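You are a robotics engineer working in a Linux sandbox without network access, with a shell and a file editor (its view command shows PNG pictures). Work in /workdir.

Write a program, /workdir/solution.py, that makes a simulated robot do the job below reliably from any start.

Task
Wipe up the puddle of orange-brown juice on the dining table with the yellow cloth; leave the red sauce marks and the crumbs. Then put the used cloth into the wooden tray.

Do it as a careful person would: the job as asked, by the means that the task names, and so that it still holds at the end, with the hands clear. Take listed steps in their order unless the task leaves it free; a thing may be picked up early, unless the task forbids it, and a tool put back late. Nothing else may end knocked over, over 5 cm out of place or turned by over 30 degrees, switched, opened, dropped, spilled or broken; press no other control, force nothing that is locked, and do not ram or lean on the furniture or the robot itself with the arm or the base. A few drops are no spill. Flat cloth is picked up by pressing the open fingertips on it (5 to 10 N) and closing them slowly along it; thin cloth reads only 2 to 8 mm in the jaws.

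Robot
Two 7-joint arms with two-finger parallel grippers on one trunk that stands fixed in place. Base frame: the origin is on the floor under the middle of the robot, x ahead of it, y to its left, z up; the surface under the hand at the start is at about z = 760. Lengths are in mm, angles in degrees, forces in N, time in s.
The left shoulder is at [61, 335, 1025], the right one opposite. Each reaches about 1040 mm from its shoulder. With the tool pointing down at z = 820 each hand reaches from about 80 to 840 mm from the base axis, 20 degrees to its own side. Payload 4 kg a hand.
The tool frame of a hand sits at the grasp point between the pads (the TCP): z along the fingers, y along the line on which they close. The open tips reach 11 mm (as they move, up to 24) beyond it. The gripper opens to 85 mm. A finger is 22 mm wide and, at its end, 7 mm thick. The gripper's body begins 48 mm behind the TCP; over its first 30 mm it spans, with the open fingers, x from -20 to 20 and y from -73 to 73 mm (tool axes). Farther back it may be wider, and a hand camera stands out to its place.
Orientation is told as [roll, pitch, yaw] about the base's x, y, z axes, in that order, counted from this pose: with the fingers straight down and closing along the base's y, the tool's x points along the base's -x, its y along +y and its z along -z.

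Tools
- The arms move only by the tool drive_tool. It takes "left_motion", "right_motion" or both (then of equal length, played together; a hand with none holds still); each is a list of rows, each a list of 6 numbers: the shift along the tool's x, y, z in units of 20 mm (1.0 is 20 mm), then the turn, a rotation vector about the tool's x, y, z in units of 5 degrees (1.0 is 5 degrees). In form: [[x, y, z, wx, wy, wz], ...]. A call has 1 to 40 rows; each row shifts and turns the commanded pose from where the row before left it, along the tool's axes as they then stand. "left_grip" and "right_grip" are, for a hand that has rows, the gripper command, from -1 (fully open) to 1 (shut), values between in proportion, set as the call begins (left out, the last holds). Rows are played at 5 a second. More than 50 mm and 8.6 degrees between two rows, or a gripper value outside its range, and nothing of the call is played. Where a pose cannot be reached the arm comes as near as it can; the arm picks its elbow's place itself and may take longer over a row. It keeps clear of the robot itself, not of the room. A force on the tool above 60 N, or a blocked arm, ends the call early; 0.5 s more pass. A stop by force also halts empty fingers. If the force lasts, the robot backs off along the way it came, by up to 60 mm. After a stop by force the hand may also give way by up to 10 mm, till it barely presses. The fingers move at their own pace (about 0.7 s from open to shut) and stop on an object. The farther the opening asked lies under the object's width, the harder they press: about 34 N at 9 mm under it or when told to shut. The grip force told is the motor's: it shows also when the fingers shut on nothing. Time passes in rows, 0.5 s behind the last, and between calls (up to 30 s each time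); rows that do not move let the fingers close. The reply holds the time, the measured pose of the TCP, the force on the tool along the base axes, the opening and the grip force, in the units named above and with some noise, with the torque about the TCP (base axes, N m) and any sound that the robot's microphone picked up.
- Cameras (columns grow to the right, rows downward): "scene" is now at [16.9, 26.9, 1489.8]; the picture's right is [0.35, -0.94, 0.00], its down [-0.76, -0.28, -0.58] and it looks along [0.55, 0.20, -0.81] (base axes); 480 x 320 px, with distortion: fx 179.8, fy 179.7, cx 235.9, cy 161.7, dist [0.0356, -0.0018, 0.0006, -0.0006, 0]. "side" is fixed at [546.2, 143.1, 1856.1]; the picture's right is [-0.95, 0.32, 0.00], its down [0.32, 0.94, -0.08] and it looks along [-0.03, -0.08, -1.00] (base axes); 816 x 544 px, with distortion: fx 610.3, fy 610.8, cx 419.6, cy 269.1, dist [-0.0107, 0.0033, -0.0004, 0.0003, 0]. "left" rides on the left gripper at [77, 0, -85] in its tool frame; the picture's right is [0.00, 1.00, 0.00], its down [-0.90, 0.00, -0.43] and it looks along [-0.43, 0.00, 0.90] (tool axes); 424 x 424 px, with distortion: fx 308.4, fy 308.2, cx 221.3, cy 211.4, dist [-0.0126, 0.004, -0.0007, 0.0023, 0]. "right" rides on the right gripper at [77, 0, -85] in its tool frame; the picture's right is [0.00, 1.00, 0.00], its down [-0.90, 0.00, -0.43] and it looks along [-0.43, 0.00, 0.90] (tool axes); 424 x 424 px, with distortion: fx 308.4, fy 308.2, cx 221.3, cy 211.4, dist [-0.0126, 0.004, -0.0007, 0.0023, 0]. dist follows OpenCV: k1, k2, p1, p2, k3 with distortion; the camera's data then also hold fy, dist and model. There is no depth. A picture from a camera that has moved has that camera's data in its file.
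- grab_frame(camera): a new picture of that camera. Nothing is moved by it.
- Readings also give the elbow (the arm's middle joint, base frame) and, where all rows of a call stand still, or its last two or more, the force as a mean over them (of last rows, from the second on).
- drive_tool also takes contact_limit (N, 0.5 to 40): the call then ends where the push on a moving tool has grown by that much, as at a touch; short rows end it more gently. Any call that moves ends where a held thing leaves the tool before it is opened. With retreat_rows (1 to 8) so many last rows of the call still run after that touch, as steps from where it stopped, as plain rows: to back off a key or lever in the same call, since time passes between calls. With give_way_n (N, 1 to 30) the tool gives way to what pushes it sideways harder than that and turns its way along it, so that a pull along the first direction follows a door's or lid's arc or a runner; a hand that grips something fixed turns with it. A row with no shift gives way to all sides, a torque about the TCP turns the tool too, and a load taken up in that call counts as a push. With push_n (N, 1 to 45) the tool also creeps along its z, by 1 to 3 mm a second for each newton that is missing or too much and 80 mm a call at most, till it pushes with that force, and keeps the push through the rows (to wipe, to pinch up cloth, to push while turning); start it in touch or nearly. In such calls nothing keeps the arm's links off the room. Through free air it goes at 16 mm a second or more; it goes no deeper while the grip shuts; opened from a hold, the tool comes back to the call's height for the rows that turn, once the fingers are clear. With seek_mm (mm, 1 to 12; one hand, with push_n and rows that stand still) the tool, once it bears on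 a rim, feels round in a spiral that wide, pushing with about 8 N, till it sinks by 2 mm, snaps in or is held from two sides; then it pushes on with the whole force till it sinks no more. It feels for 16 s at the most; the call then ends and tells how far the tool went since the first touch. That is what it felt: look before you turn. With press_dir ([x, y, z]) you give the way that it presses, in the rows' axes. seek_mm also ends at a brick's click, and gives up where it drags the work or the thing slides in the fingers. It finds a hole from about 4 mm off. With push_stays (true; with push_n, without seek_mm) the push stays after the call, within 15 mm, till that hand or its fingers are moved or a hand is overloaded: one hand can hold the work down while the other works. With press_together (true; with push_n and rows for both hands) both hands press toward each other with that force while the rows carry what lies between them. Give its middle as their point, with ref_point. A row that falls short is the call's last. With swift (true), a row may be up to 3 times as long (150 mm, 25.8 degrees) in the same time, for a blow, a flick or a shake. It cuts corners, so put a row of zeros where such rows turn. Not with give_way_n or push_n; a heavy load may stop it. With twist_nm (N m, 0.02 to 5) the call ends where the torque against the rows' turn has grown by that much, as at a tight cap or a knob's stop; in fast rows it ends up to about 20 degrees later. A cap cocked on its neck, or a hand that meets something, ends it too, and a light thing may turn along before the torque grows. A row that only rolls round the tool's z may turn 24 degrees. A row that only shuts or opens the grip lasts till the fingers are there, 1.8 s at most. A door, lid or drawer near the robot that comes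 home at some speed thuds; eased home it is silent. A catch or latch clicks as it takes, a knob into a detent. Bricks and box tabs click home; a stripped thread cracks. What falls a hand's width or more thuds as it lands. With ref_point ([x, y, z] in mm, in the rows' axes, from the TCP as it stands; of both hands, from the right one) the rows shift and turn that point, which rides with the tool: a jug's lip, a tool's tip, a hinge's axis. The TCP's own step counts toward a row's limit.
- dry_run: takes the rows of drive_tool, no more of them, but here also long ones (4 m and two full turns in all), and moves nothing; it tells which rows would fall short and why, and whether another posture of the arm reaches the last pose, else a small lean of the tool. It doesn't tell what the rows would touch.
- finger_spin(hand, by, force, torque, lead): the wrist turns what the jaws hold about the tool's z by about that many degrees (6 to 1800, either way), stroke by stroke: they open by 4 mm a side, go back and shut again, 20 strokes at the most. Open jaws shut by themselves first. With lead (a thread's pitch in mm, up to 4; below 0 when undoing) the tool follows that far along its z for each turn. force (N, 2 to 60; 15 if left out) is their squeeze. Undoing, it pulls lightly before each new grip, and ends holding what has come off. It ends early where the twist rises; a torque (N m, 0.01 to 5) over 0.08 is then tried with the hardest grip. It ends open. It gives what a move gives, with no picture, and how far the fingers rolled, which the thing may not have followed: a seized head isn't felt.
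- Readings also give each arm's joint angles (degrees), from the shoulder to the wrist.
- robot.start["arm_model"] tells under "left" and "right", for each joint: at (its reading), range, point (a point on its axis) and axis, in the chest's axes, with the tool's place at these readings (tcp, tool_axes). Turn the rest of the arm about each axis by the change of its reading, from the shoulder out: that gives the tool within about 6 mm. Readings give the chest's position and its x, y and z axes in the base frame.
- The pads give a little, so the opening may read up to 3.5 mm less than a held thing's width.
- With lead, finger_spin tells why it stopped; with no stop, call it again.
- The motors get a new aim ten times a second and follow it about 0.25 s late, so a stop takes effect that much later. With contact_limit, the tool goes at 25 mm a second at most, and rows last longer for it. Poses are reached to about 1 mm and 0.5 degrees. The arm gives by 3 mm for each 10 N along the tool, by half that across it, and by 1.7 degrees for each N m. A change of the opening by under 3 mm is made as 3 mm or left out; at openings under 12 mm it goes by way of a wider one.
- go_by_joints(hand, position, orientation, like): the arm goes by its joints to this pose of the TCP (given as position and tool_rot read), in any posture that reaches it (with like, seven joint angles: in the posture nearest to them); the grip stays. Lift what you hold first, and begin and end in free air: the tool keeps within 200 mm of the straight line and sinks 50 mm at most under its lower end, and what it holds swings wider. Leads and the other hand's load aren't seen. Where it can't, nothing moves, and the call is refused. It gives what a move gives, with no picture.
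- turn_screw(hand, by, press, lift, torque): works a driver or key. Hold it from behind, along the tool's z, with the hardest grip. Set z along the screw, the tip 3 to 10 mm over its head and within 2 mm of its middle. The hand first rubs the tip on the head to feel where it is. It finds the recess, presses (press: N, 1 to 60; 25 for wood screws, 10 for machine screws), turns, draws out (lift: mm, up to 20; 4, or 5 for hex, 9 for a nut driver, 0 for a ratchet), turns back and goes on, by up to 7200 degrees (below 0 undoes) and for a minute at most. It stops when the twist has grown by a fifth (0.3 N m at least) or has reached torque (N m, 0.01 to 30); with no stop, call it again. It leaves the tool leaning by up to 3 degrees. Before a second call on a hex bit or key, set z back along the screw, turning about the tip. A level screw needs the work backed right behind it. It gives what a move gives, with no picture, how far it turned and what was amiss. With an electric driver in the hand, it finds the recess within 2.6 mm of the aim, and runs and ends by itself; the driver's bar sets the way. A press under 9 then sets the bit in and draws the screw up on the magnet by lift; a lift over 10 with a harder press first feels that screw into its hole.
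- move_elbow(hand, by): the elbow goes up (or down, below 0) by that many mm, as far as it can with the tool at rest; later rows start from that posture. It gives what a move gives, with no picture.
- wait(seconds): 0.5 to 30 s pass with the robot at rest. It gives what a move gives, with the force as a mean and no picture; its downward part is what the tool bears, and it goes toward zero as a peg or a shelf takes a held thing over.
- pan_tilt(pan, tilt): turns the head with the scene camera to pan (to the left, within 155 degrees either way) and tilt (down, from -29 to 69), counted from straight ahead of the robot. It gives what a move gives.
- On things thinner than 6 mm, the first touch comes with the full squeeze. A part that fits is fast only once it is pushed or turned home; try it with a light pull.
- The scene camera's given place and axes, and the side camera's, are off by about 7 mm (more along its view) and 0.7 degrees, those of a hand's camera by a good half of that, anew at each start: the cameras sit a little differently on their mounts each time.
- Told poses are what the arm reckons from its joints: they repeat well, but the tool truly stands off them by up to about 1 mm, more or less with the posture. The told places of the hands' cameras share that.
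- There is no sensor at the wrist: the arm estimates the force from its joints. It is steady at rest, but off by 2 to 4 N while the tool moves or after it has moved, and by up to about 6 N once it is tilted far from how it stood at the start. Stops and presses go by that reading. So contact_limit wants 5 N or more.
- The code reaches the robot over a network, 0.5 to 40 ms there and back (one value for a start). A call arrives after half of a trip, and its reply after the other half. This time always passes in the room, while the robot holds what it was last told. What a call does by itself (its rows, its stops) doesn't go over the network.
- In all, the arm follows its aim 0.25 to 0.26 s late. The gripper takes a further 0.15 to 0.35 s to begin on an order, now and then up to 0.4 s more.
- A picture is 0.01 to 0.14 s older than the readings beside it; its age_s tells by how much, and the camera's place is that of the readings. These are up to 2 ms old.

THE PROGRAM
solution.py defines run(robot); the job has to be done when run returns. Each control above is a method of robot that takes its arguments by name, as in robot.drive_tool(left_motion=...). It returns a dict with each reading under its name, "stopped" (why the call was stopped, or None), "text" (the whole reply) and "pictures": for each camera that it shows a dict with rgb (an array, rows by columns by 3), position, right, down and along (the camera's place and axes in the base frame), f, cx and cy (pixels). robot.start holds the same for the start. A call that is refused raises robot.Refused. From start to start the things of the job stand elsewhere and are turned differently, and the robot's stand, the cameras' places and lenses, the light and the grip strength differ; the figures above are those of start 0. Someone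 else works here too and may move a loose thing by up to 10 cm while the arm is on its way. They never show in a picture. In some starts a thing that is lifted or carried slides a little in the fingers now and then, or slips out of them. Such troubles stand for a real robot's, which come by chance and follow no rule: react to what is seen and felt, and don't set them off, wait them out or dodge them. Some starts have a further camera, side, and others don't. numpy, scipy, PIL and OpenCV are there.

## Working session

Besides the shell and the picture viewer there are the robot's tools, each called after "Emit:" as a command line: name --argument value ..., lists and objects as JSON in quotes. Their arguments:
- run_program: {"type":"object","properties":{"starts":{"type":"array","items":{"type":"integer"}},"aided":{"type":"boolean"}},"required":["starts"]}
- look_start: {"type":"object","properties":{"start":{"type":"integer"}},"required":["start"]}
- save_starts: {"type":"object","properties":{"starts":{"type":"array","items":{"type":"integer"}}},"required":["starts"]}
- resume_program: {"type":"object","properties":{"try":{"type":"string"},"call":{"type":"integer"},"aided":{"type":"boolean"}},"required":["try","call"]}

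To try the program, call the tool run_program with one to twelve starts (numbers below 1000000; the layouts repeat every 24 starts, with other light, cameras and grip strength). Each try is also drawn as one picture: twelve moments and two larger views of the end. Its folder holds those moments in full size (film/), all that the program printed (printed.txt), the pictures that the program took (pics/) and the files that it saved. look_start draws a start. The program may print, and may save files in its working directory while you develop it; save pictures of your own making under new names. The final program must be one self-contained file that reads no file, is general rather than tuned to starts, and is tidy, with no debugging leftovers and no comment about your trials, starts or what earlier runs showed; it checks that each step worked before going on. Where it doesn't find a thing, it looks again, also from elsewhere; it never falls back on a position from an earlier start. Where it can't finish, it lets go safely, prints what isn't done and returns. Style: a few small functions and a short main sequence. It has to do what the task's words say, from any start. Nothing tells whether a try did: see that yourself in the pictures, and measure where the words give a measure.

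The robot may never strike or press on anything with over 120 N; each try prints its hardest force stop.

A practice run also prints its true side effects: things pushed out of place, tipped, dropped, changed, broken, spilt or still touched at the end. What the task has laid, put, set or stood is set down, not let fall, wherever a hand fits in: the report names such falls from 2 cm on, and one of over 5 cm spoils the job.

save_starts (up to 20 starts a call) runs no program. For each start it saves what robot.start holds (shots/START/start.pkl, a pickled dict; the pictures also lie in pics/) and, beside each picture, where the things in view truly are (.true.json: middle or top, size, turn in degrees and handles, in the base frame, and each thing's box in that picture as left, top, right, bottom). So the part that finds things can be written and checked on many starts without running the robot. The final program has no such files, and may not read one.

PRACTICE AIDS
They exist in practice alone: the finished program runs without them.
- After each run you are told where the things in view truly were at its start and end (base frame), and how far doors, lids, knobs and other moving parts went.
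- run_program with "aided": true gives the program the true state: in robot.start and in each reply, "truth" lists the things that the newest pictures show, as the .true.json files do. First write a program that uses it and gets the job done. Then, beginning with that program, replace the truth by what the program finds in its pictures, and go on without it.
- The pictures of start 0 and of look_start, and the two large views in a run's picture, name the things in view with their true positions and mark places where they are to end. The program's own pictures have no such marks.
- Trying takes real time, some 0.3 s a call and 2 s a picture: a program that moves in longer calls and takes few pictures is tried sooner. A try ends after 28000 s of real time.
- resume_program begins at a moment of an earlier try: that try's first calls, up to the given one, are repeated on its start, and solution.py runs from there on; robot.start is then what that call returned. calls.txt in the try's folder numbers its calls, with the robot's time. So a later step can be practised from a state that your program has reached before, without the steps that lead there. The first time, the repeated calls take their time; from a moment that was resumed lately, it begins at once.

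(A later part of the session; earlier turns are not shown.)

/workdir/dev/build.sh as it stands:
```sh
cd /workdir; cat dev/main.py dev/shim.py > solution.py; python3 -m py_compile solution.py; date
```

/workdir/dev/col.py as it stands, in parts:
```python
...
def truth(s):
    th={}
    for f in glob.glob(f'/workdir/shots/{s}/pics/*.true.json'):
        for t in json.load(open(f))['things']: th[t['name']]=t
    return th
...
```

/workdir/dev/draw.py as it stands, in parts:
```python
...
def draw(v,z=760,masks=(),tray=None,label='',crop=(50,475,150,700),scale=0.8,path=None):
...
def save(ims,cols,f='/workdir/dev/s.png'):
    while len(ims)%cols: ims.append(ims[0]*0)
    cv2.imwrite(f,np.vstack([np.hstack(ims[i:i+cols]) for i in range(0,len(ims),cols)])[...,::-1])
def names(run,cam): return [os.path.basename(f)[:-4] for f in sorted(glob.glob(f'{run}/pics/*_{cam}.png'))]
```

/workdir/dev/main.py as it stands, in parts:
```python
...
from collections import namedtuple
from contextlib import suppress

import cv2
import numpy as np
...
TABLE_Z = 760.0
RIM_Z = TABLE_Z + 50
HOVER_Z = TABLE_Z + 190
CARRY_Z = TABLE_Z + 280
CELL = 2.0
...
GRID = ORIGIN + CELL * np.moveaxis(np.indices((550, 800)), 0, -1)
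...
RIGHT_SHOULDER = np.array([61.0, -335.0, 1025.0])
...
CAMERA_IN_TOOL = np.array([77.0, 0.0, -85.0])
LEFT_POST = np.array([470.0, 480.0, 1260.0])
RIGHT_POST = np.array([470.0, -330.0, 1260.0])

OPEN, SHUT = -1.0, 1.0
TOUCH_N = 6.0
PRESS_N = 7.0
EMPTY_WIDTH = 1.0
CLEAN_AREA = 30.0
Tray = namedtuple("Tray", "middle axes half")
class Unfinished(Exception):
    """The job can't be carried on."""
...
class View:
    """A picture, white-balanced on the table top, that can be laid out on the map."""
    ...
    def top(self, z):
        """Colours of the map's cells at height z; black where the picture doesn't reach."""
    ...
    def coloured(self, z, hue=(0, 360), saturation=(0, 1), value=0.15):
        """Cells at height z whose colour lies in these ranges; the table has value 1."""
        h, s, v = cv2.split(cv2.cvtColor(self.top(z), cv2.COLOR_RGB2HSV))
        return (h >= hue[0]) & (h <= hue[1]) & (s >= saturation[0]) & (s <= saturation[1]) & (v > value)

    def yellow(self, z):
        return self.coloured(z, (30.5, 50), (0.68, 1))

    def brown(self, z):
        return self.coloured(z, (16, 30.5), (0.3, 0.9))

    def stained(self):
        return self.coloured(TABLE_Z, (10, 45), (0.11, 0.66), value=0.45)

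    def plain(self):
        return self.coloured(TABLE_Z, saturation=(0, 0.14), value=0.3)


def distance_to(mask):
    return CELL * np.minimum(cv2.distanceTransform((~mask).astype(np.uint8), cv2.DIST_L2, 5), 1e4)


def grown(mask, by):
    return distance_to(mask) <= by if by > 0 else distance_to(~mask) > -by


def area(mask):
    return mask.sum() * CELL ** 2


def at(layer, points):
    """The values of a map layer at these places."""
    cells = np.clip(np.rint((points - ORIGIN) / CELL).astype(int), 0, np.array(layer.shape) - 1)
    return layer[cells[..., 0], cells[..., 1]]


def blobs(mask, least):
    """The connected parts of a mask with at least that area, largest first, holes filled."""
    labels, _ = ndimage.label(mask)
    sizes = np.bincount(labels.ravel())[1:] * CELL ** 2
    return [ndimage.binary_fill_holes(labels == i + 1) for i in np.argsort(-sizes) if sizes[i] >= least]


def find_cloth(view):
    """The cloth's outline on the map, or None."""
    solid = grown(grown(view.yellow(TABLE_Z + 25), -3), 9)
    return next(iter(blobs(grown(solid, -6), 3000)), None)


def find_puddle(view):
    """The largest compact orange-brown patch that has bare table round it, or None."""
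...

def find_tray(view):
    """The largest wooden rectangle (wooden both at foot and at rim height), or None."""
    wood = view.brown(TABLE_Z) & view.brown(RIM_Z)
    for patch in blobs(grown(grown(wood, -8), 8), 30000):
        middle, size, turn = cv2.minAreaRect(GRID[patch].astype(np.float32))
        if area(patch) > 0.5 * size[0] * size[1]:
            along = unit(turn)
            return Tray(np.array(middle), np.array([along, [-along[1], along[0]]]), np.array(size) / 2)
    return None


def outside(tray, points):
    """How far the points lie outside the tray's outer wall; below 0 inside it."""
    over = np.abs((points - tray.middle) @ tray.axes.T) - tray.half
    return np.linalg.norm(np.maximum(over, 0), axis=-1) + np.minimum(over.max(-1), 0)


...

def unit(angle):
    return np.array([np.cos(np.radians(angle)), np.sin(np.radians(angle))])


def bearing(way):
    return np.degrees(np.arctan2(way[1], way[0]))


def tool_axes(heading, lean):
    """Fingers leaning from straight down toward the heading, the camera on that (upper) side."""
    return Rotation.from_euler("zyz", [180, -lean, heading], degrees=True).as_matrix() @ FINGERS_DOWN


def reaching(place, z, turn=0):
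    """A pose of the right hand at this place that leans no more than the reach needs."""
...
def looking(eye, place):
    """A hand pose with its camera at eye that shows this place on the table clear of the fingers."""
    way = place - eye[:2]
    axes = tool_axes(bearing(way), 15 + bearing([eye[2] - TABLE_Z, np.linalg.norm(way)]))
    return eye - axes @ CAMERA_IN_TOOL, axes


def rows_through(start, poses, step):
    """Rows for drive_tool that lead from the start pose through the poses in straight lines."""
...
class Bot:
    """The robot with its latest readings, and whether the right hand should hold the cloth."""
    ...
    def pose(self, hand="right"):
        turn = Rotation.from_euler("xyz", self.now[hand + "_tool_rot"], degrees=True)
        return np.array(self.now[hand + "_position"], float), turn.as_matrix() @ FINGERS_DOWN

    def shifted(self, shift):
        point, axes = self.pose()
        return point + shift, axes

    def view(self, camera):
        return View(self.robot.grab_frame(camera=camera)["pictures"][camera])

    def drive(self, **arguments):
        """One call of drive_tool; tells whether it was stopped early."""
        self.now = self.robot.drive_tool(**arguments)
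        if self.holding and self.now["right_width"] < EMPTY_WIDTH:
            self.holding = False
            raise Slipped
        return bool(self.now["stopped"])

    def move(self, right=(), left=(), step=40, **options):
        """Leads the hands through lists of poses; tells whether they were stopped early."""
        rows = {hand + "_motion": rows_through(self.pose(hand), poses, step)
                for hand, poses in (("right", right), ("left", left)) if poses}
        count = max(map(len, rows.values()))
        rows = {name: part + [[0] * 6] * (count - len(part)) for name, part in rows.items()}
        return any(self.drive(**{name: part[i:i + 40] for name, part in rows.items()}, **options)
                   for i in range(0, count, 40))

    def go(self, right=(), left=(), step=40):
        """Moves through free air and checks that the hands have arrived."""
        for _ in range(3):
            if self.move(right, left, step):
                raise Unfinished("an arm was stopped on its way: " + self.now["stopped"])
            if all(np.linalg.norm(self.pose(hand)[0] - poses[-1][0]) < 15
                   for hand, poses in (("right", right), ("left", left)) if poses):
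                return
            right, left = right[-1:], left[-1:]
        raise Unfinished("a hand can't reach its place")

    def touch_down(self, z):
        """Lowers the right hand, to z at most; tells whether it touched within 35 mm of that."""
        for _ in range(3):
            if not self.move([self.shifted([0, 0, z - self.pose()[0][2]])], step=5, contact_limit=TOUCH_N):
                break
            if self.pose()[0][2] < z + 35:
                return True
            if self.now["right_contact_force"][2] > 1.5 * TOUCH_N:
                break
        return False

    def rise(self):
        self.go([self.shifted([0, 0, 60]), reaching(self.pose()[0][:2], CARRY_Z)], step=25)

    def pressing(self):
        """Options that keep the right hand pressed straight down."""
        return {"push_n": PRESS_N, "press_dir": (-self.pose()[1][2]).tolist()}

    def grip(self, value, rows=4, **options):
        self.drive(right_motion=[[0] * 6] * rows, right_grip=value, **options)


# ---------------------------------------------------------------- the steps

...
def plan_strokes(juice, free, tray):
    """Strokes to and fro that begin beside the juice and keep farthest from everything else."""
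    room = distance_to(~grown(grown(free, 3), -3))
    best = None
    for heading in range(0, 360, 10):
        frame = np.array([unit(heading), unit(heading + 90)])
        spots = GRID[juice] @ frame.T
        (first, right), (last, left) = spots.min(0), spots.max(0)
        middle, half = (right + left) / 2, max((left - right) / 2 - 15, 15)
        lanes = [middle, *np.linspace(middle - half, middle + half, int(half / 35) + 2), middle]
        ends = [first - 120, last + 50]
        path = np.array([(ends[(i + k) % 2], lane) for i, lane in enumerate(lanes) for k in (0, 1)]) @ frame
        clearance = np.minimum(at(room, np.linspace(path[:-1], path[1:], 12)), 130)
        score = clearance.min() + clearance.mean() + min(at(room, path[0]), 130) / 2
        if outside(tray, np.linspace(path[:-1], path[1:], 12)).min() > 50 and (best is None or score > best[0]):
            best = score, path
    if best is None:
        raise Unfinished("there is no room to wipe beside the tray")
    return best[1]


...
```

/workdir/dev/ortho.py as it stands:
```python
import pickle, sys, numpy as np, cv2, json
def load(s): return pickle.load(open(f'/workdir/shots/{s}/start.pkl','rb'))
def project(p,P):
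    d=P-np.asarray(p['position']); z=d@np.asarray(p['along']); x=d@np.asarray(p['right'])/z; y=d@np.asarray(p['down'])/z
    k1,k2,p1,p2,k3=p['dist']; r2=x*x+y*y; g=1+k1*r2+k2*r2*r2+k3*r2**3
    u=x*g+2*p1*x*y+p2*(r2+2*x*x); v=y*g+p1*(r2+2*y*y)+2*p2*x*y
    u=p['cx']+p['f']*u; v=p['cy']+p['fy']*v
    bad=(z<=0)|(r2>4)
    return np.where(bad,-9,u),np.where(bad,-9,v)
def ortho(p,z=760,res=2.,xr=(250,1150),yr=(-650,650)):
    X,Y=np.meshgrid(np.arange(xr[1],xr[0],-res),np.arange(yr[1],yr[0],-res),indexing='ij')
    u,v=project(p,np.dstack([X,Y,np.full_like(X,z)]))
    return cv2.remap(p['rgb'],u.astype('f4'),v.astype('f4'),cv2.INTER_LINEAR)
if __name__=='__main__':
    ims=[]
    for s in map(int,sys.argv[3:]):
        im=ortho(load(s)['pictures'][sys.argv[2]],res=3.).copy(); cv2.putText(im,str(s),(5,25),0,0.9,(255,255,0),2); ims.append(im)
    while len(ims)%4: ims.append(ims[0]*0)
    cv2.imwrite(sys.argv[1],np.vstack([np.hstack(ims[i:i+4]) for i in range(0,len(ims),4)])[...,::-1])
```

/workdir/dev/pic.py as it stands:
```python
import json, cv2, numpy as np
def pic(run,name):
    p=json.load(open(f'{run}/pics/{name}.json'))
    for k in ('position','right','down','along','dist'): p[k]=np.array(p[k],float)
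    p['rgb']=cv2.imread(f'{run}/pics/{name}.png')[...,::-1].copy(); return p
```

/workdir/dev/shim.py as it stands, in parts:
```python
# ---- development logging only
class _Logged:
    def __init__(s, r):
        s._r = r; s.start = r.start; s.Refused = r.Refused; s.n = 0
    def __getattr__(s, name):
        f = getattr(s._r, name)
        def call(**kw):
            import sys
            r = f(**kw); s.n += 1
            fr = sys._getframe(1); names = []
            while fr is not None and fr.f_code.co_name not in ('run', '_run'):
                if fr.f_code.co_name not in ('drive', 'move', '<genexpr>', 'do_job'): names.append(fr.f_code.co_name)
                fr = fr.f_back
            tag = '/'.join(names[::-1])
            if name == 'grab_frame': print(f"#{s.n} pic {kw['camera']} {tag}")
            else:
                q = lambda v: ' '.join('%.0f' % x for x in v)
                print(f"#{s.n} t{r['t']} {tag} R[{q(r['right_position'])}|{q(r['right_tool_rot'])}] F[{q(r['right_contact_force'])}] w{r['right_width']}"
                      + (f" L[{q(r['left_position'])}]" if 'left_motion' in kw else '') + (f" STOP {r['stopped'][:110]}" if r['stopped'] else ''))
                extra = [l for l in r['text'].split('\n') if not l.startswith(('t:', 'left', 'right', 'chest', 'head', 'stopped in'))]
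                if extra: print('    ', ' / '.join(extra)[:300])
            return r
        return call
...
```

View /workdir/dev/s.png

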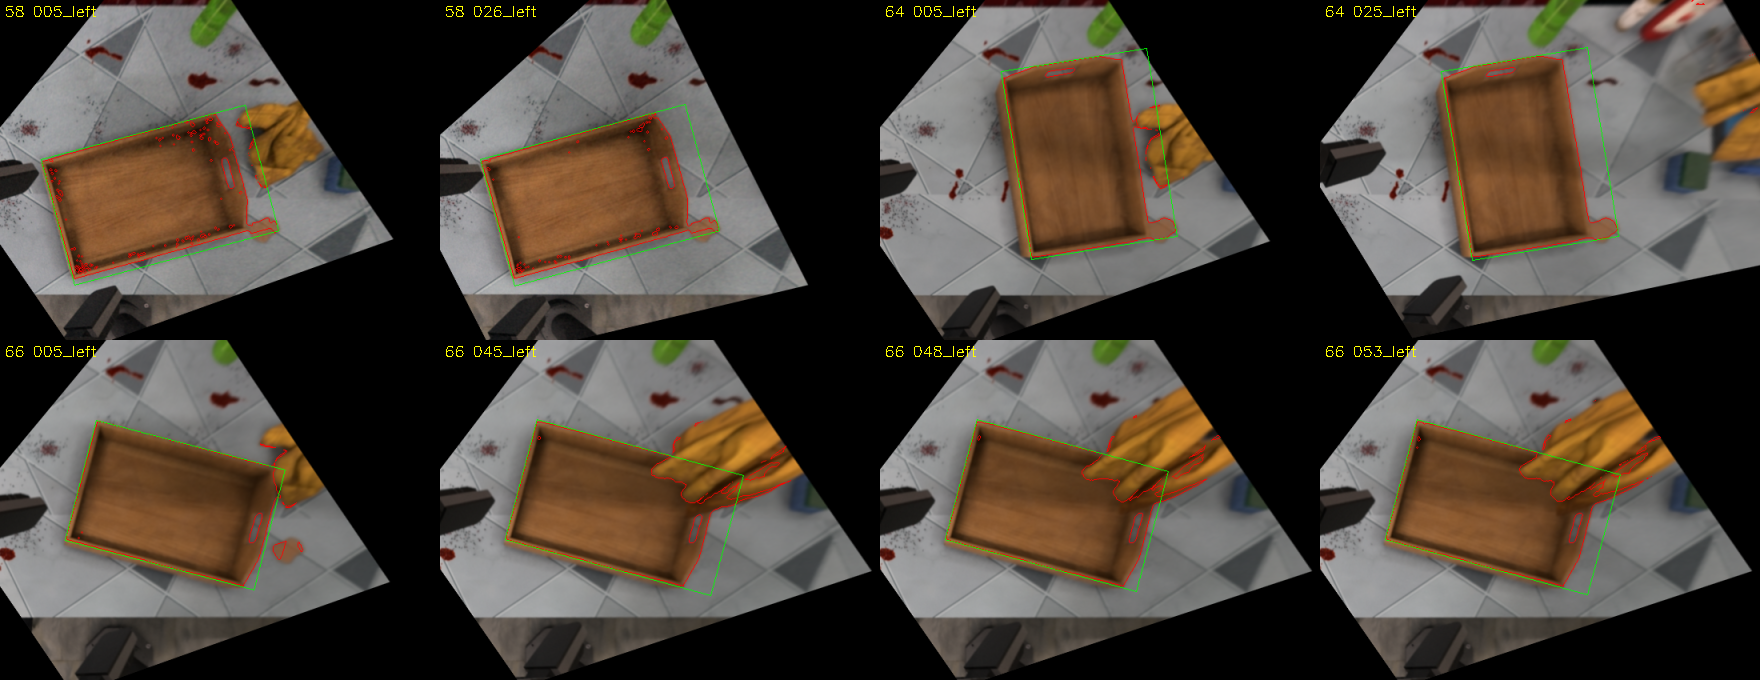

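```bash
cd /workdir && python3 - <<'EOF'
s=open('dev/main.py').read()
a=s.index('def find_tray'); b=s.index('def outside')
s=s[:a]+'''def fit_rectangle(places, turn):
    """The rectangle at this turn that bounds the bulk of the places, and its overlap with them (0 to 1)."""
    axes = frame(turn)
    spots = places @ axes.T
    bounds = []
    for values in spots.T:
        counts, edges = np.histogram(values, np.arange(values.min(), values.max() + 6, 6))
        full = np.flatnonzero(counts > 0.4 * np.percentile(counts, 75))
        bounds.append((edges[full[0]], edges[full[-1] + 1]))
    low, high = np.transpose(bounds)
    within = ((spots >= low) & (spots <= high)).all(1).sum()
    overlap = within / (len(places) + np.prod(high - low) / CELL ** 2 - within)
    return overlap, Tray((low + high) / 2 @ axes, axes, (high - low) / 2)


def find_tray(view):
    """The largest wooden rectangle (wooden both at foot and at rim height), or None."""
    wood = view.brown(TABLE_Z) & view.brown(RIM_Z)
    for patch in blobs(grown(grown(wood, -8), 8), 30000):
        overlap, tray = max((fit_rectangle(GRID[patch], turn) for turn in range(0, 90, 2)), key=lambda fit: fit[0])
        if overlap > 0.65:
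            return tray
    return None


'''+s[b:]
s=s.replace('''def unit(angle):
    return np.array([np.cos(np.radians(angle)), np.sin(np.radians(angle))])
''','''def frame(heading):
    """Two level unit vectors: along the heading, and to its left."""
    c, s = np.cos(np.radians(heading)), np.sin(np.radians(heading))
    return np.array([[c, s], [-s, c]])
''')
s=s.replace("frame = np.array([unit(heading), unit(heading + 90)])","axes = frame(heading)").replace("@ frame.T","@ axes.T").replace("]) @ frame\n","]) @ axes\n")
s=s.replace('''def distance_to(mask):''','''def find_marks(view):
    """Red sauce, and crumbs: small dark specks that lie close together."""
    red = view.coloured(TABLE_Z, (0, 10), (0.3, 1)) | view.coloured(TABLE_Z, (340, 360), (0.3, 1))
    light = view.top(TABLE_Z).mean(-1)
    around = cv2.morphologyEx(cv2.blur(light, (3, 3)), cv2.MORPH_CLOSE, np.ones((7, 7)))
    count, labels, stats, _ = cv2.connectedComponentsWithStats((light < 0.9 * around).astype(np.uint8))
    small = (stats[:, 2:4].max(1) * CELL < 20)[labels]
    specks = small & (light < 0.8 * around) & (around > 0.6)
    crowd = cv2.blur(specks.astype(np.float32), (25, 25))
    return red | (specks & (crowd > 0.015))


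def distance_to(mask):''')
open('dev/main.py','w').write(s)
EOF
cat > dev/t3.py <<'EOF'
import sys,time; sys.path.insert(0,'/workdir/dev')
from draw import *
from col import truth
for run in sorted(glob.glob('runs/00[45]_*')):
    s=int(run.split('start')[1]); T=truth(s%24)['wooden tray']; out=f'{s}:'
    for cam in ('left','scene'):
      for n in names(run,cam)[1:]:
        p=pic(run,n)
        if cam=='left' and p['position'][1]<300: continue
        v=M.View(p); t0=time.process_time(); t=M.find_tray(v); dt=time.process_time()-t0
        if t is None: out+=' |none'; continue
        ang=(M.bearing(t.axes[np.argmax(t.half)])-T['yaw']+90)%180-90
        out+=' |%s%d %d %d,%d %d'%(cam[0],*(t.middle-T['centre'][:2]),*np.sort(2*t.half),ang)
    print(out)
print(dt)
ims=[]
for s,cam,i in ((59,'left',1),(59,'left',4),(51,'left',4),(70,'left',4),(49,'right',1),(50,'right',1),(52,'left',4),(66,'left',1)):
    run=f'runs/005_start{s}'; n=names(run,cam)[i]; v=M.View(pic(run,n)); ims.append(draw(v,760,[(M.find_marks(v),(255,0,255))],label=f'{s} {n}'))
save(ims,4)
EOF
python3 dev/t3.py
```

```text
0: |l1 -3 305,474 0 |l0 -2 305,474 0 |l1 -3 305,474 0 |l0 -1 305,474 0 |l0 -2 305,474 0 |l1 0 299,474 0 |l0 -1 305,474 0 |l0 -1 305,474 0 |s-65 49 288,306 -90 |s-64 48 288,306 -90
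49: |l-1 9 300,467 1 |l-1 10 300,468 -1 |l-1 9 300,468 1 |l-1 6 294,468 -1 |l0 9 300,467 -1 |l-2 12 294,468 1 |l0 7 294,468 -1 |l-1 9 300,468 1 |s16 0 306,438 1 |s16 0 306,438 1
50: |l9 -11 306,468 0 |l9 -12 306,468 0 |l9 -11 306,468 0 |l10 -10 306,468 0 |l9 -8 306,468 0 |l1 4 306,432 0 |l10 -9 306,468 0 |l10 -9 306,468 0 |s-49 87 264,300 -90 |s-49 86 264,300 -90
51: |l9 0 306,473 0 |l9 0 306,473 0 |l9 0 306,474 0 |l9 2 306,474 0 |l9 0 306,474 0 |l3 1 306,462 0 |l8 1 306,474 0 |l9 0 306,474 0 |s2 -9 306,462 0 |s2 -9 306,462 0
52: |l3 -6 312,480 1 |l4 -6 312,480 1 |l3 -6 311,480 1 |l2 -6 311,480 1 |l0 -4 311,474 1 |l-3 0 312,462 1 |l0 -4 312,474 1 |l0 -4 311,474 1 |s-60 62 294,306 -89 |s-62 64 288,306 -89
54: |l-1 -6 311,474 0 |l-1 -6 311,474 0 |l-1 -6 311,474 0 |l0 -6 311,474 0 |l-1 -5 312,474 0 |l-4 -3 306,474 0 |l-1 -6 312,474 0 |l-1 -6 312,474 0 |s-34 12 240,462 -2 |s-34 12 240,462 -2 |s-8 9 294,462 0
58: |l1 -5 306,468 -2 |l0 -6 306,468 0 |l3 -4 306,468 -2 |l2 -2 306,474 0 |s-11 16 300,432 0
59: |l7 -1 306,474 0 |l7 -4 306,480 0 |l7 -4 306,480 0 |l5 -1 306,474 0 |l5 -4 306,480 0 |l5 -1 306,474 0 |l5 -1 306,474 0 |l6 -3 306,480 0 |none |none
60: |l8 -5 300,474 1 |l8 -4 300,474 1 |l7 -2 306,474 1 |l7 -3 306,474 1 |l7 -4 306,474 1 |l8 -5 300,474 1 |l7 -3 306,474 1 |l7 -3 306,474 1 |s-62 29 216,348 1 |s-66 30 210,342 1 |s-11 -4 306,432 1
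64: |l2 7 306,474 1 |l2 7 306,474 1 |l2 6 306,474 1 |l3 4 306,474 1 |s-106 -14 251,294 -89
66: |l-1 -11 312,479 -1 |l1 -12 306,479 -1 |l1 -12 306,479 -1 |l-1 -13 306,480 -1 |l0 -13 312,480 1 |l-2 -10 306,480 -1 |l-3 -14 306,480 -1 |l-3 -14 306,480 -1 |l-3 -13 306,480 -1 |l-1 -14 306,479 -1 |l-1 -15 306,479 1 |s2 15 306,474 1 |s4 15 306,474 1 |s1 18 306,474 1 |s1 17 306,474 1
70: |l3 6 306,474 1 |l4 5 306,474 1 |l3 6 306,474 1 |l4 5 306,474 1 |l3 6 306,474 1 |l2 6 300,473 -1 |l3 6 306,474 1 |l3 6 306,474 1 |s-66 65 132,468 1 |s-66 64 138,468 1
71: |l14 -14 312,480 1 |l12 -13 306,485 -1 |l14 -11 306,480 -1 |l14 -10 312,480 1 |l13 -14 312,486 1 |l11 -15 312,485 -1 |l13 -13 306,486 -1 |l12 -12 306,486 -1 |s0 3 306,468 -1 |s-1 4 300,468 -1 |s1 5 300,468 -1
0.4527452890000063
```

View /workdir/dev/s.png

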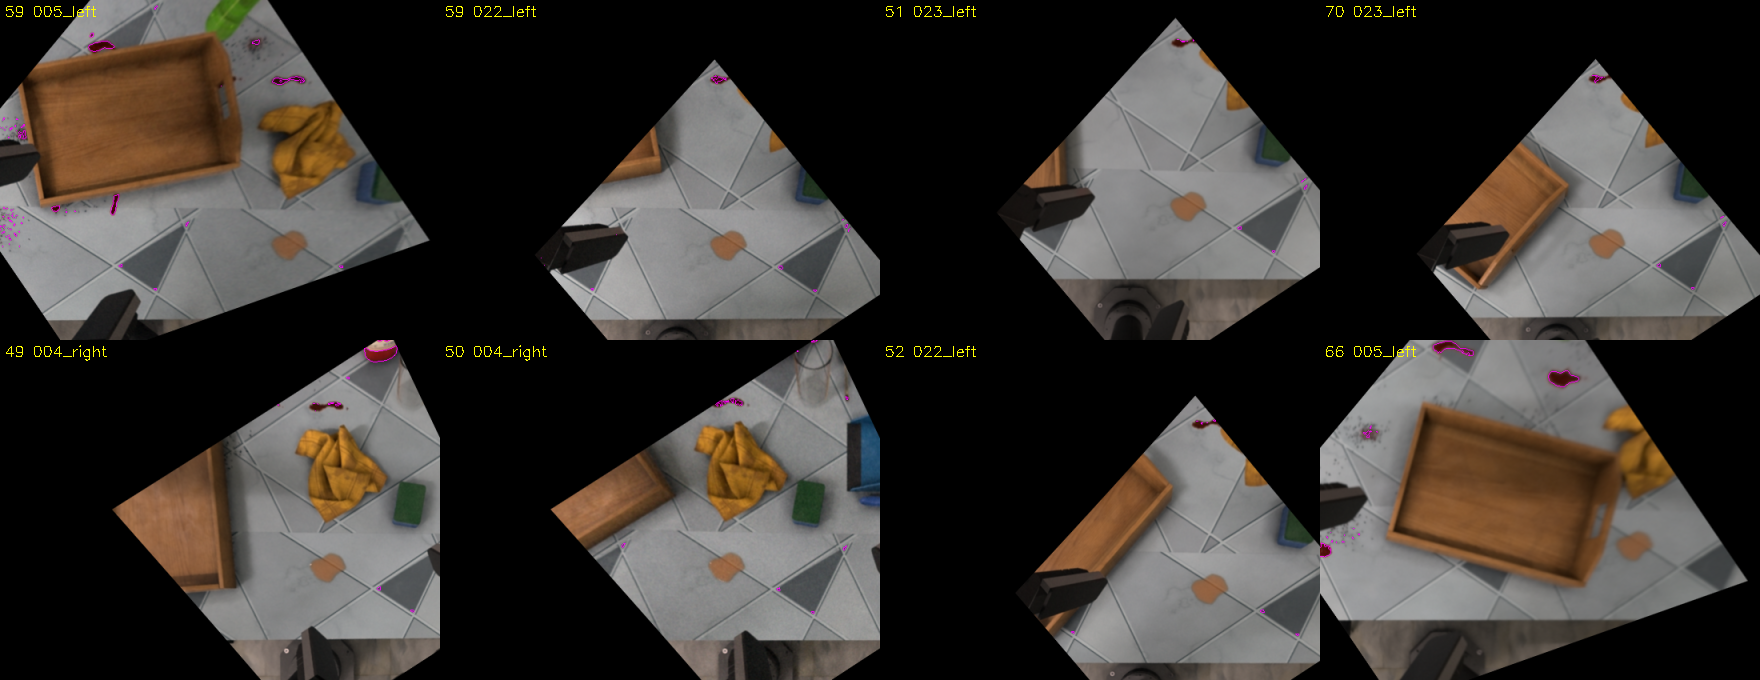

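```bash
cd /workdir && python3 - <<'EOF'
s=open('dev/main.py').read()
a=s.index('def find_marks'); b=s.index('def distance_to')
s=s[:a]+'''def find_marks(view):
    """Red sauce, and crumbs: specks that are darker than the table on every side, in a crowd."""
    red = view.coloured(TABLE_Z, (0, 10), (0.3, 1), 0.1) | view.coloured(TABLE_Z, (340, 360), (0.3, 1), 0.1)
    light = view.top(TABLE_Z).mean(-1)
    ring = cv2.circle(np.zeros((7, 7), np.uint8), (3, 3), 3, 1)
    around = cv2.erode(light, ring)
    specks = (light == cv2.erode(light, np.ones((3, 3)))) & (light < 0.94 * around) & (around > 0.55)
    crowd = cv2.boxFilter(specks.astype(np.float32), -1, (31, 31), normalize=False)
    return red | (specks & (crowd > 3.5))


'''+s[b:]
open('dev/main.py','w').write(s)
EOF
cat > dev/t4.py <<'EOF'
import sys,time; sys.path.insert(0,'/workdir/dev')
from draw import *
from col import truth
ims=[]
for s,cam,i in ((59,'left',1),(64,'left',4),(0,'left',0),(70,'left',1),(49,'right',1),(50,'right',1),(60,'left',4),(66,'left',1)):
    run=glob.glob(f'runs/00[45]_start{s}')[0]; n=names(run,cam)[i]; v=M.View(pic(run,n)); ims.append(draw(v,760,[(M.grown(M.find_marks(v),5),(255,0,255))],label=f'{s} {n}'))
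save(ims,4)
for run in sorted(glob.glob('runs/00[45]_*')):
    s=int(run.split('start')[1]); c=np.array(truth(s%24)['wiping cloth']['centre'][:2])+[-248,30]
    near=(np.abs(M.GRID-c-[20,-60])<[160,220]).all(-1)
    print(s,[int((M.find_marks(M.View(pic(run,n)))&near).sum()) for n in names(run,'left')[4:9]],end='; ')
EOF
python3 dev/t4.py
```

```text
0 [0, 0, 2, 0, 0]; 49 [0, 0, 0, 0, 0]; 50 [0, 0, 0, 0, 0]; 51 [0, 0, 0, 0, 0]; 52 [5, 0, 5, 0, 0]; 54 [0, 0, 0, 0, 0]; 58 [3, 0]; 59 [0, 0, 3, 0, 0]; 60 [0, 0, 0, 0, 0]; 64 [0, 0]; 66 [0, 0, 0, 0, 0]; 70 [0, 0, 0, 0, 0]; 71 [7, 0, 2, 0, 0]; 
```

View /workdir/dev/s.png

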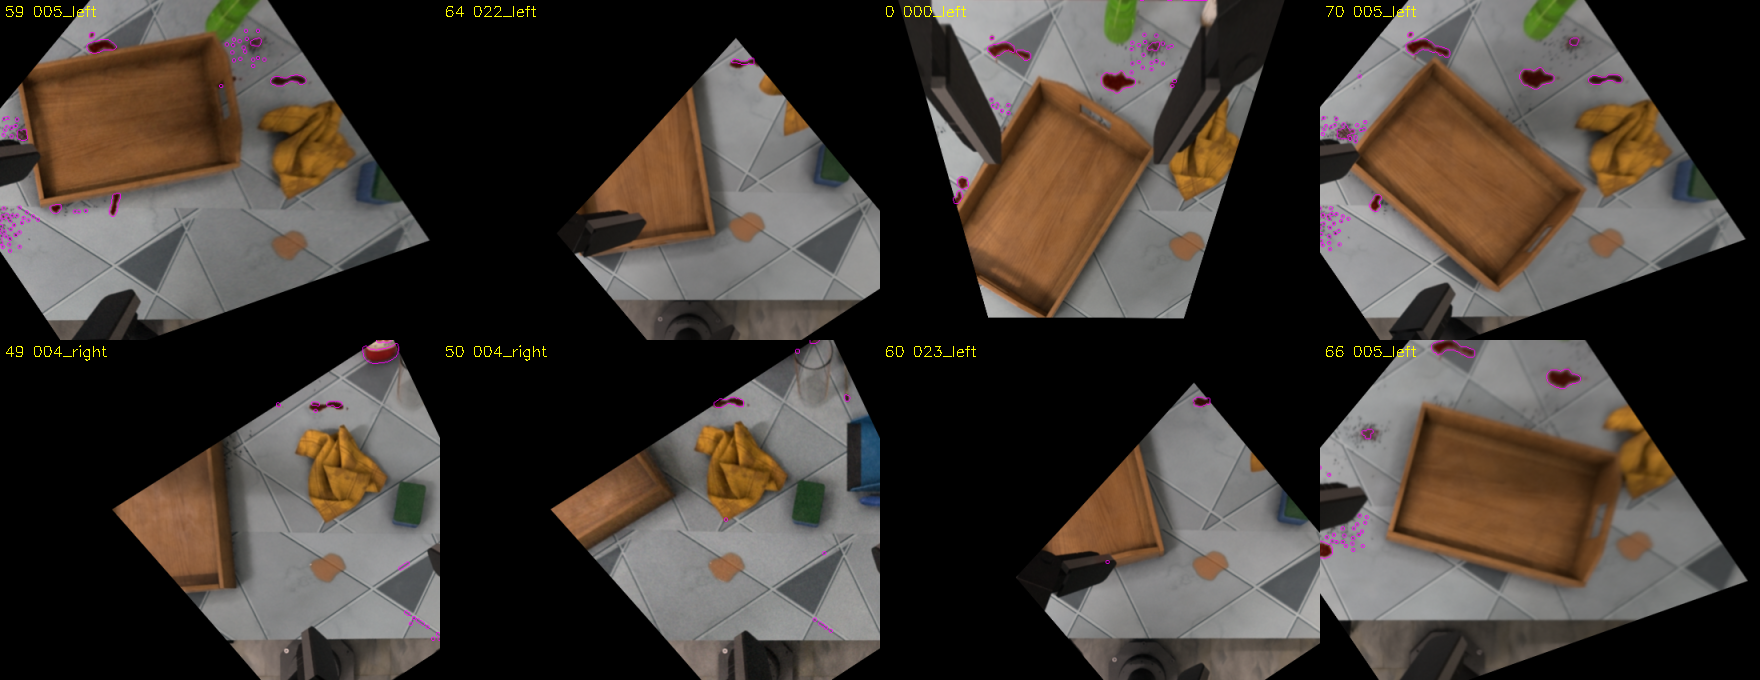

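```bash
cd /workdir && python3 - <<'EOF'
s=open('dev/main.py').read()
s=s.replace("(crowd > 3.5)","(crowd > 5.5)")
s=s.replace("from contextlib import suppress\n","from contextlib import suppress\nfrom itertools import product\n")
a=s.index('    def go(self'); b=s.index('    def touch_down')
s=s[:a]+'''    def go(self, step=40, **goals):
        """Moves each named hand through free air to its pose and checks that it has arrived."""
        for _ in range(3):
            stop = self.move(step, **{hand: [pose] for hand, pose in goals.items()})
            if stop:
                self.drive(right_motion=[STILL] * 3)
                if "force" in stop or "block" in stop:
                    raise Unfinished("an arm met something on its way")
            if all(np.linalg.norm(self.pose(hand)[0] - pose[0]) < 15 for hand, pose in goals.items()):
                return
        raise Unfinished("a hand can't reach its place")

'''+s[b:]
a=s.index('    def drive(self'); b=s.index('    def go(self')
s=s[:a]+'''    def drive(self, **arguments):
        """One call of drive_tool; gives the reason if it was stopped early."""
        self.now = self.robot.drive_tool(**arguments)
        if self.holding and self.now["right_width"] < EMPTY_WIDTH:
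            self.holding = False
            raise Slipped
        return self.now["stopped"]

    def move(self, step, right=(), left=(), **options):
        """Leads the hands through lists of poses; gives the reason if they were stopped early."""
        rows = {hand + "_motion": rows_through(self.pose(hand), poses, step)
                for hand, poses in (("right", right), ("left", left)) if poses}
        count = max(map(len, rows.values()))
        for i in range(0, count, 40):
            call = {name: (part + [STILL] * count)[i:min(i + 40, count)] for name, part in rows.items()}
            if self.drive(**call, **options):
                break
        return self.now["stopped"]

'''+s[b:]
s=s.replace("self.move([self.shifted([0, 0, z - self.pose()[0][2]])], step=5, contact_limit=TOUCH_N)","self.move(5, [self.shifted([0, 0, z - self.pose()[0][2]])], contact_limit=TOUCH_N)")
s=s.replace('''        self.go([self.shifted([0, 0, 60]), reaching(self.pose()[0][:2], CARRY_Z)], step=25)
''','''        self.go(25, right=self.shifted([0, 0, 60]))
        self.go(25, right=reaching(self.pose()[0][:2], CARRY_Z))
''')
s=s.replace("right_motion=[[0] * 6] * rows","right_motion=[STILL] * rows")
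s=s.replace("OPEN, SHUT = -1.0, 1.0\n","STILL = [0.0] * 6\nOPEN, SHUT = -1.0, 1.0\n")
s=s.replace('''LEFT_POST = np.array([470.0, 480.0, 1260.0])
RIGHT_POST = np.array([470.0, -330.0, 1260.0])
''','''EASY_REACH = 900.0

# Where each hand's camera waits, and the part of the table that it watches from there.
POSTS = {"left": ([470.0, 480.0, 1260.0], [660.0, 200.0]), "right": ([470.0, -330.0, 1260.0], [640.0, -220.0])}
''')
s=s.replace('''    way = place - eye[:2]
''','''    way = np.subtract(place, eye[:2])
''')
a=s.index('# ---------------------------------------------------------------- the steps')
s=s[:a]+'''# ---------------------------------------------------------------- finding things

def take_posts(bot):
    """Raises both hands over the table, turning their cameras outward on the way."""
    goals = {hand: looking(*post) for hand, post in POSTS.items()}
    bot.go(**{hand: ((bot.pose(hand)[0] + goals[hand][0]) / 2, tool_axes(heading, 0))
              for hand, heading in (("left", -100), ("right", 100))})
    bot.go(**goals)
    bot.turn_head(0)


def first_seen(bot, finder, cameras):
    for camera in cameras:
        found = finder(bot.view(camera))
        if found is not None:
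            return found
    return None


def search(bot, name, finder, cameras):
    """Finds a thing with these cameras; failing that, looks over the table from other places."""
    found = first_seen(bot, finder, cameras)
    if found is not None:
        return found
    bot.go(right=reaching([520, -340], CARRY_Z))
    cameras = ["left", "scene"] + ["side"] * ("side" in bot.robot.start["pictures"])
    for place in ([550, 350], [750, 100], [500, -100], [700, -300]):
        bot.go(left=looking([420, 250 + 0.5 * place[1], 1280], place))
        bot.turn_head(bearing(place))
        found = first_seen(bot, finder, cameras)
        if found is not None:
            break
    bot.go(left=looking(*POSTS["left"]))
    bot.turn_head(0)
    if found is None:
        raise Unfinished(f"the {name} is nowhere to be seen")
    return found


def locate_tray(bot, tray):
    """Looks at the tray anew, since it may have been moved; a view of a mere part doesn't count."""
    def whole_tray(view):
        found = find_tray(view)
        return found if found and (np.sort(found.half) > np.sort(tray.half) - 25).all() else None

    return search(bot, "tray", whole_tray, ["left", "scene"])


# ---------------------------------------------------------------- picking up the cloth

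def choose_pinch(cloth, tray):
    """The place and hand turn nearest the cloth's middle where the open hand clears the tray's rim."""
    depth = distance_to(~cloth)
    places = GRID[depth >= min(20, 0.7 * depth.max())]
    middle = GRID[cloth].mean(0)
    choices = []
    for turn in (0, 30, -30, 60, -60):
        axes = reaching(middle, TABLE_Z, turn)[1]
        hand = [side * axes[:2, 1] - back * axes[:2, 2] for side in range(-75, 76, 25) for back in (0, 70)]
        room = np.abs(outside(tray, places[:, None] + hand) + 6).min(1)
        cost = np.linalg.norm(places - middle, axis=1) + abs(turn) / 2 + 20 * np.maximum(32 - room, 0)
        choices.append((cost.min(), places[cost.argmin()], turn))
    return min(choices, key=lambda choice: choice[0])[1:]


def hover_over_cloth(bot, tray):
    """Brings the open hand over the cloth, following it if it is moved; gives the pinch to take."""
    for _ in range(5):
        cloth = search(bot, "cloth", find_cloth, ["right", "left", "scene"])
        place, turn = choose_pinch(cloth, locate_tray(bot, tray))
        if np.linalg.norm(bot.pose()[0] - [*place, HOVER_Z]) < 30:
            break
        bot.go(right=reaching(place, HOVER_Z, turn))
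    return place, turn


def pick_up_cloth(bot, tray):
    """Presses the open fingers on the cloth, closes them along it and lifts it."""
    for _ in range(5):
        place, turn = hover_over_cloth(bot, tray)
        bot.go(right=reaching(place, TABLE_Z + 100, turn))
        cloth = find_cloth(bot.view("right"))
        if cloth is not None and at(distance_to(~cloth), place) > 10 and bot.touch_down(TABLE_Z):
            for value in (-0.4, 0.2, SHUT):
                bot.grip(value, **bot.pressing())
            bot.rise()
            bot.holding = bot.now["right_width"] >= EMPTY_WIDTH
            if bot.holding:
                return
        let_go(bot)
    raise Unfinished("the cloth could not be picked up")


def let_go(bot):
    """Opens the fingers and draws them up out of the cloth."""
    bot.holding = False
    bot.move(15, [bot.shifted([0, 0, 6])])
    bot.grip(OPEN, rows=6)
    bot.move(15, [bot.shifted(-70 * bot.pose()[1][:, 2] + [0, 0, 20])])
    bot.move(25, [reaching(bot.pose()[0][:2], CARRY_Z)])


def with_cloth(bot, tray, step):
    """Repeats a step till it tells that it has worked, picking the cloth up whenever it isn't held."""
    for _ in range(6):
        try:
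            if not bot.holding:
                pick_up_cloth(bot, tray)
            if step():
                return True
        except Slipped:
            print("The cloth slipped out of the fingers.")
            let_go(bot)
    return False


# ---------------------------------------------------------------- wiping

def look_at_puddle(bot, puddle, tray):
    """Holds the cloth aside and gives the juice that is there, the free table, and the tray."""
    middle = GRID[puddle].mean(0)
    for offset in ([-110, 130], [-160, 30]):
        eye = [*(middle + offset), TABLE_Z + 450]
        bot.go(right=reaching(middle + [190, -40], CARRY_Z), left=looking(eye, middle))
        close, wide = bot.view("left"), bot.view("scene")
        bot.go(left=looking(*POSTS["left"]))
        tray = locate_tray(bot, tray)
        off_tray = outside(tray, GRID) > 30
        for view in (close, wide):
            if (view.stained() | view.plain())[grown(puddle, 20) & off_tray].mean() > 0.97:
                juice = find_juice(view, puddle) & off_tray
                free = (close.plain() | wide.plain()) & ~find_marks(close) | grown(juice | puddle, 20)
                return juice, free, tray
    raise Unfinished("the puddle's place can't be seen")


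def strokes(juice, heading, shift):
    """A path to and fro over the juice that begins and ends well beside it."""
    axes = frame(heading)
    spots = GRID[juice] @ axes.T
    (first, right), (last, left) = spots.min(0), spots.max(0)
    half = max((left - right) / 2 - 15, 15)
    lanes = (right + left) / 2 + shift + np.array([0, *np.linspace(-half, half, int(half / 35) * 2 + 2), 0])
    ends = [first - 120, last + 50]
    return np.array([(ends[(i + k) % 2], lane) for i, lane in enumerate(lanes) for k in (0, 1)]) @ axes


def plan_wipe(juice, free, tray):
    """The strokes that keep the hand off the tray and the cloth farthest from all other things and marks."""
    crowding = np.maximum(130 - distance_to(~free), 0) ** 2
    for shifts in ([0], [-20, 20], [-40, 40]):
        choices = []
        for heading, shift in product(range(0, 360, 10), shifts):
            path = strokes(juice, heading, shift)
            way = np.linspace(path[:-1], path[1:], 12)
            if outside(tray, way).min() > 55:
                choices.append((at(crowding, way).mean() + at(crowding, path[0]) / 2, path))
        if choices:
            return min(choices, key=lambda choice: choice[0])[1]
    raise Unfinished("there is no room to wipe beside the tray")


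def wipe(bot, path):
    """Sets the cloth down at the path's beginning, rubs it along and lifts it; tells whether it got through."""
    farthest = max(path, key=lambda place: np.linalg.norm(place - RIGHT_SHOULDER[:2]))
    axes = reaching(farthest, TABLE_Z + 70)[1]
    bot.go(30, right=reaching(path[0], CARRY_Z))
    bot.go(30, right=(np.append(path[0], TABLE_Z + 70), axes))
    through = bot.touch_down(TABLE_Z + 12)
    for i in range(1, len(path), 2):
        stroke = [(np.append(place, bot.pose()[0][2]), axes) for place in path[i:i + 2]]
        through = through and not bot.move(16, stroke, **bot.pressing())
    bot.rise()
    return through


def wipe_puddle(bot, puddle, tray):
    juice, free, tray = look_at_puddle(bot, puddle, tray)
    return wipe(bot, plan_wipe(juice | puddle, free, tray))


def wipe_remains(bot, puddle, tray):
    """Tells whether the table is clean; if it isn't, wipes what is left."""
    juice, free, tray = look_at_puddle(bot, puddle, tray)
    clean = area(juice) <= CLEAN_AREA
    if not clean:
        wipe(bot, plan_wipe(juice, free, tray))
    return clean


# ---------------------------------------------------------------- putting the cloth away

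def resting_place(tray):
    """The tray's middle or, where that is a long reach, a nearer place with room for the cloth."""
    depth = -outside(tray, GRID)
    roomy = depth >= min(100, depth.max())
    places = GRID[roomy]
    stretch = np.maximum(np.linalg.norm(places - RIGHT_SHOULDER[:2], axis=1) - EASY_REACH, 0)
    return places[np.argmin(2 * stretch - depth[roomy] + np.linalg.norm(places - tray.middle, axis=1) / 10)]


def lies_in_tray(bot, tray):
    view = bot.view("left")
    cloth = grown(grown(view.yellow(RIM_Z), -3), 3)
    within = outside(locate_tray(bot, tray), GRID) < -5
    return area(cloth & within) > 4000 and area(cloth & ~within) < 400


def put_away(bot, tray):
    """Lowers the cloth onto the tray's floor and lets go; tells whether all of it lies inside."""
    for _ in range(5):
        place = resting_place(locate_tray(bot, tray))
        if np.linalg.norm(bot.pose()[0] - [*place, CARRY_Z]) < 30:
            break
        bot.go(30, right=reaching(place, CARRY_Z))
    bot.go(25, right=reaching(place, TABLE_Z + 110))
    if not bot.touch_down(TABLE_Z + 20):
        bot.rise()
        return False
    let_go(bot)
    return lies_in_tray(bot, tray)


def give_up(bot):
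    """Sets the cloth down where it hangs, if it is held, and frees the hand."""
    with suppress(Slipped, bot.robot.Refused):
        if bot.holding:
            bot.touch_down(TABLE_Z + 12)
    with suppress(bot.robot.Refused):
        let_go(bot)


def run(robot):
    bot = Bot(robot)
    wiped = stowed = False
    try:
        take_posts(bot)
        puddle = search(bot, "puddle", find_puddle, ["right", "scene"])
        tray = search(bot, "tray", find_tray, ["left", "scene"])
        wiped = (with_cloth(bot, tray, lambda: wipe_puddle(bot, puddle, tray))
                 and with_cloth(bot, tray, lambda: wipe_remains(bot, puddle, tray)))
        stowed = with_cloth(bot, tray, lambda: put_away(bot, tray))
        if stowed:
            bot.go(right=looking(*POSTS["right"]))
    except (Unfinished, robot.Refused) as reason:
        print(f"Stopped: {reason}.")
    if not stowed:
        give_up(bot)
    print("The juice is wiped up." if wiped else "Not done: the juice is not wiped up.")
    print("The cloth lies in the tray." if stowed else "Not done: the cloth is not in the tray.")
'''
s=s.replace('''    def drive(self, **arguments):''','''    def turn_head(self, pan):
        self.now = self.robot.pan_tilt(pan=float(pan), tilt=50)

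    def drive(self, **arguments):''')
s=s.replace('''def find_marks(view):''','''def find_juice(view, puddle):
    """Orange stains where the puddle lay, and those amid bare table as far as the cloth has swept."""
    near = grown(puddle, 40) | grown(puddle, 220) & ndimage.binary_fill_holes(view.plain())
    others = view.yellow(TABLE_Z) | find_marks(view) & ~grown(puddle, 40)
    return view.stained() & near & ~grown(others, 25)


def find_marks(view):''')
open('dev/main.py','w').write(s)

t=open('dev/shim.py').read()
t=t.replace("print(","_log(").replace("class _Logged:","def _log(x):\n    with open('log.txt','a') as f: f.write(x+'\\n')\nclass _Logged:")
t=t.replace("'do_job'","'with_cloth', '<lambda>', 'first_seen', 'view'").replace("r['stopped'][:110]","('touch' if 'as much as was asked' in r['stopped'] else r['stopped'])")
t+='''
_find_juice = find_juice
def find_juice(view, puddle):
    j = _find_juice(view, puddle); _log(f'juice raw {area(j)}'); return j
'''
open('dev/shim.py','w').write(t)
EOF
cat > dev/t5.py <<'EOF'
import sys,time; sys.path.insert(0,'/workdir/dev')
from draw import *
ims=[]
for run in sorted(glob.glob('runs/00[45]_*')):
    s=int(run.split('start')[1]); puddle=M.find_puddle(M.View(pic(run,names(run,'right')[1]))); L=names(run,'left'); tray=M.find_tray(M.View(pic(run,L[1])))
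    close=[n for n in L[1:] if pic(run,n)['position'][1]<300]; out=f'{s} rest {(M.resting_place(tray)-tray.middle).round()}'
    for k,(n,w) in enumerate(zip(close,names(run,'scene')[1:])):
        c,w=M.View(pic(run,n)),M.View(pic(run,w)); off=M.outside(tray,M.GRID)>30
        for v in (c,w): out+=' | seen %.3f juice %d'%((v.stained()|v.plain())[M.grown(puddle,20)&off].mean(),M.area(M.find_juice(v,puddle)&off))
        if k==0:
            j=M.find_juice(c,puddle)&off; free=(c.plain()|w.plain())&~M.find_marks(c)|M.grown(j|puddle,20)
            t0=time.process_time(); path=M.plan_wipe(j|puddle,free,tray); out+=' gap %d t%.1f'%(M.outside(tray,np.linspace(path[:-1],path[1:],12)).min(),time.process_time()-t0)
            if s!=0: ims.append(draw(c,760,[(free,(0,255,255))],tray,str(s),crop=(50,400,150,500),scale=0.8,path=path))
    print(out)
save(ims,6)
EOF
python3 dev/t5.py
```

```text
0 rest [-1.  1.] | seen 1.000 juice 5072 | seen 1.000 juice 5952 gap 60 t0.1 | seen 1.000 juice 476 | seen 1.000 juice 588
49 rest [-5. -1.] | seen 1.000 juice 5276 | seen 1.000 juice 6528 gap 69 t0.1 | seen 1.000 juice 788 | seen 1.000 juice 2672
50 rest [-0. -0.] | seen 1.000 juice 5072 | seen 1.000 juice 6208 gap 61 t0.0 | seen 1.000 juice 488 | seen 1.000 juice 1228
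51 rest [-75.  -4.] | seen 1.000 juice 4792 | seen 1.000 juice 7000 gap 69 t0.0 | seen 1.000 juice 124 | seen 1.000 juice 1920
52 rest [ 2. -1.] | seen 1.000 juice 5224 | seen 1.000 juice 6892 gap 57 t0.1 | seen 1.000 juice 552 | seen 1.000 juice 1904
54 rest [-0.  1.] | seen 1.000 juice 5220 | seen 1.000 juice 5700 gap 103 t0.1 | seen 1.000 juice 616 | seen 1.000 juice 596
58 rest [ 0. -1.] | seen 1.000 juice 5216 | seen 1.000 juice 6844 gap 64 t0.3
59 rest [  8. -92.] | seen 1.000 juice 5356 | seen 1.000 juice 6572 gap 184 t0.1 | seen 1.000 juice 600 | seen 1.000 juice 1080
60 rest [-0.  0.] | seen 1.000 juice 4944 | seen 1.000 juice 10348 gap 59 t0.1 | seen 1.000 juice 236 | seen 1.000 juice 4424
64 rest [2. 0.] | seen 1.000 juice 5044 | seen 1.000 juice 7416 gap 56 t0.1Traceback (most recent call last):
  File "/workdir/dev/t5.py", line 12, in <module>
    t0=time.process_time(); path=M.plan_wipe(j|puddle,free,tray); out+=' gap %d t%.1f'%(M.outside(tray,np.linspace(path[:-1],path[1:],12)).min(),time.process_time()-t0)
                                 ~~~~~~~~~~~^^^^^^^^^^^^^^^^^^^^
  File "/workdir/dev/main.py", line 477, in plan_wipe
    raise Unfinished("there is no room to wipe beside the tray")
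main.Unfinished: there is no room to wipe beside the tray
```

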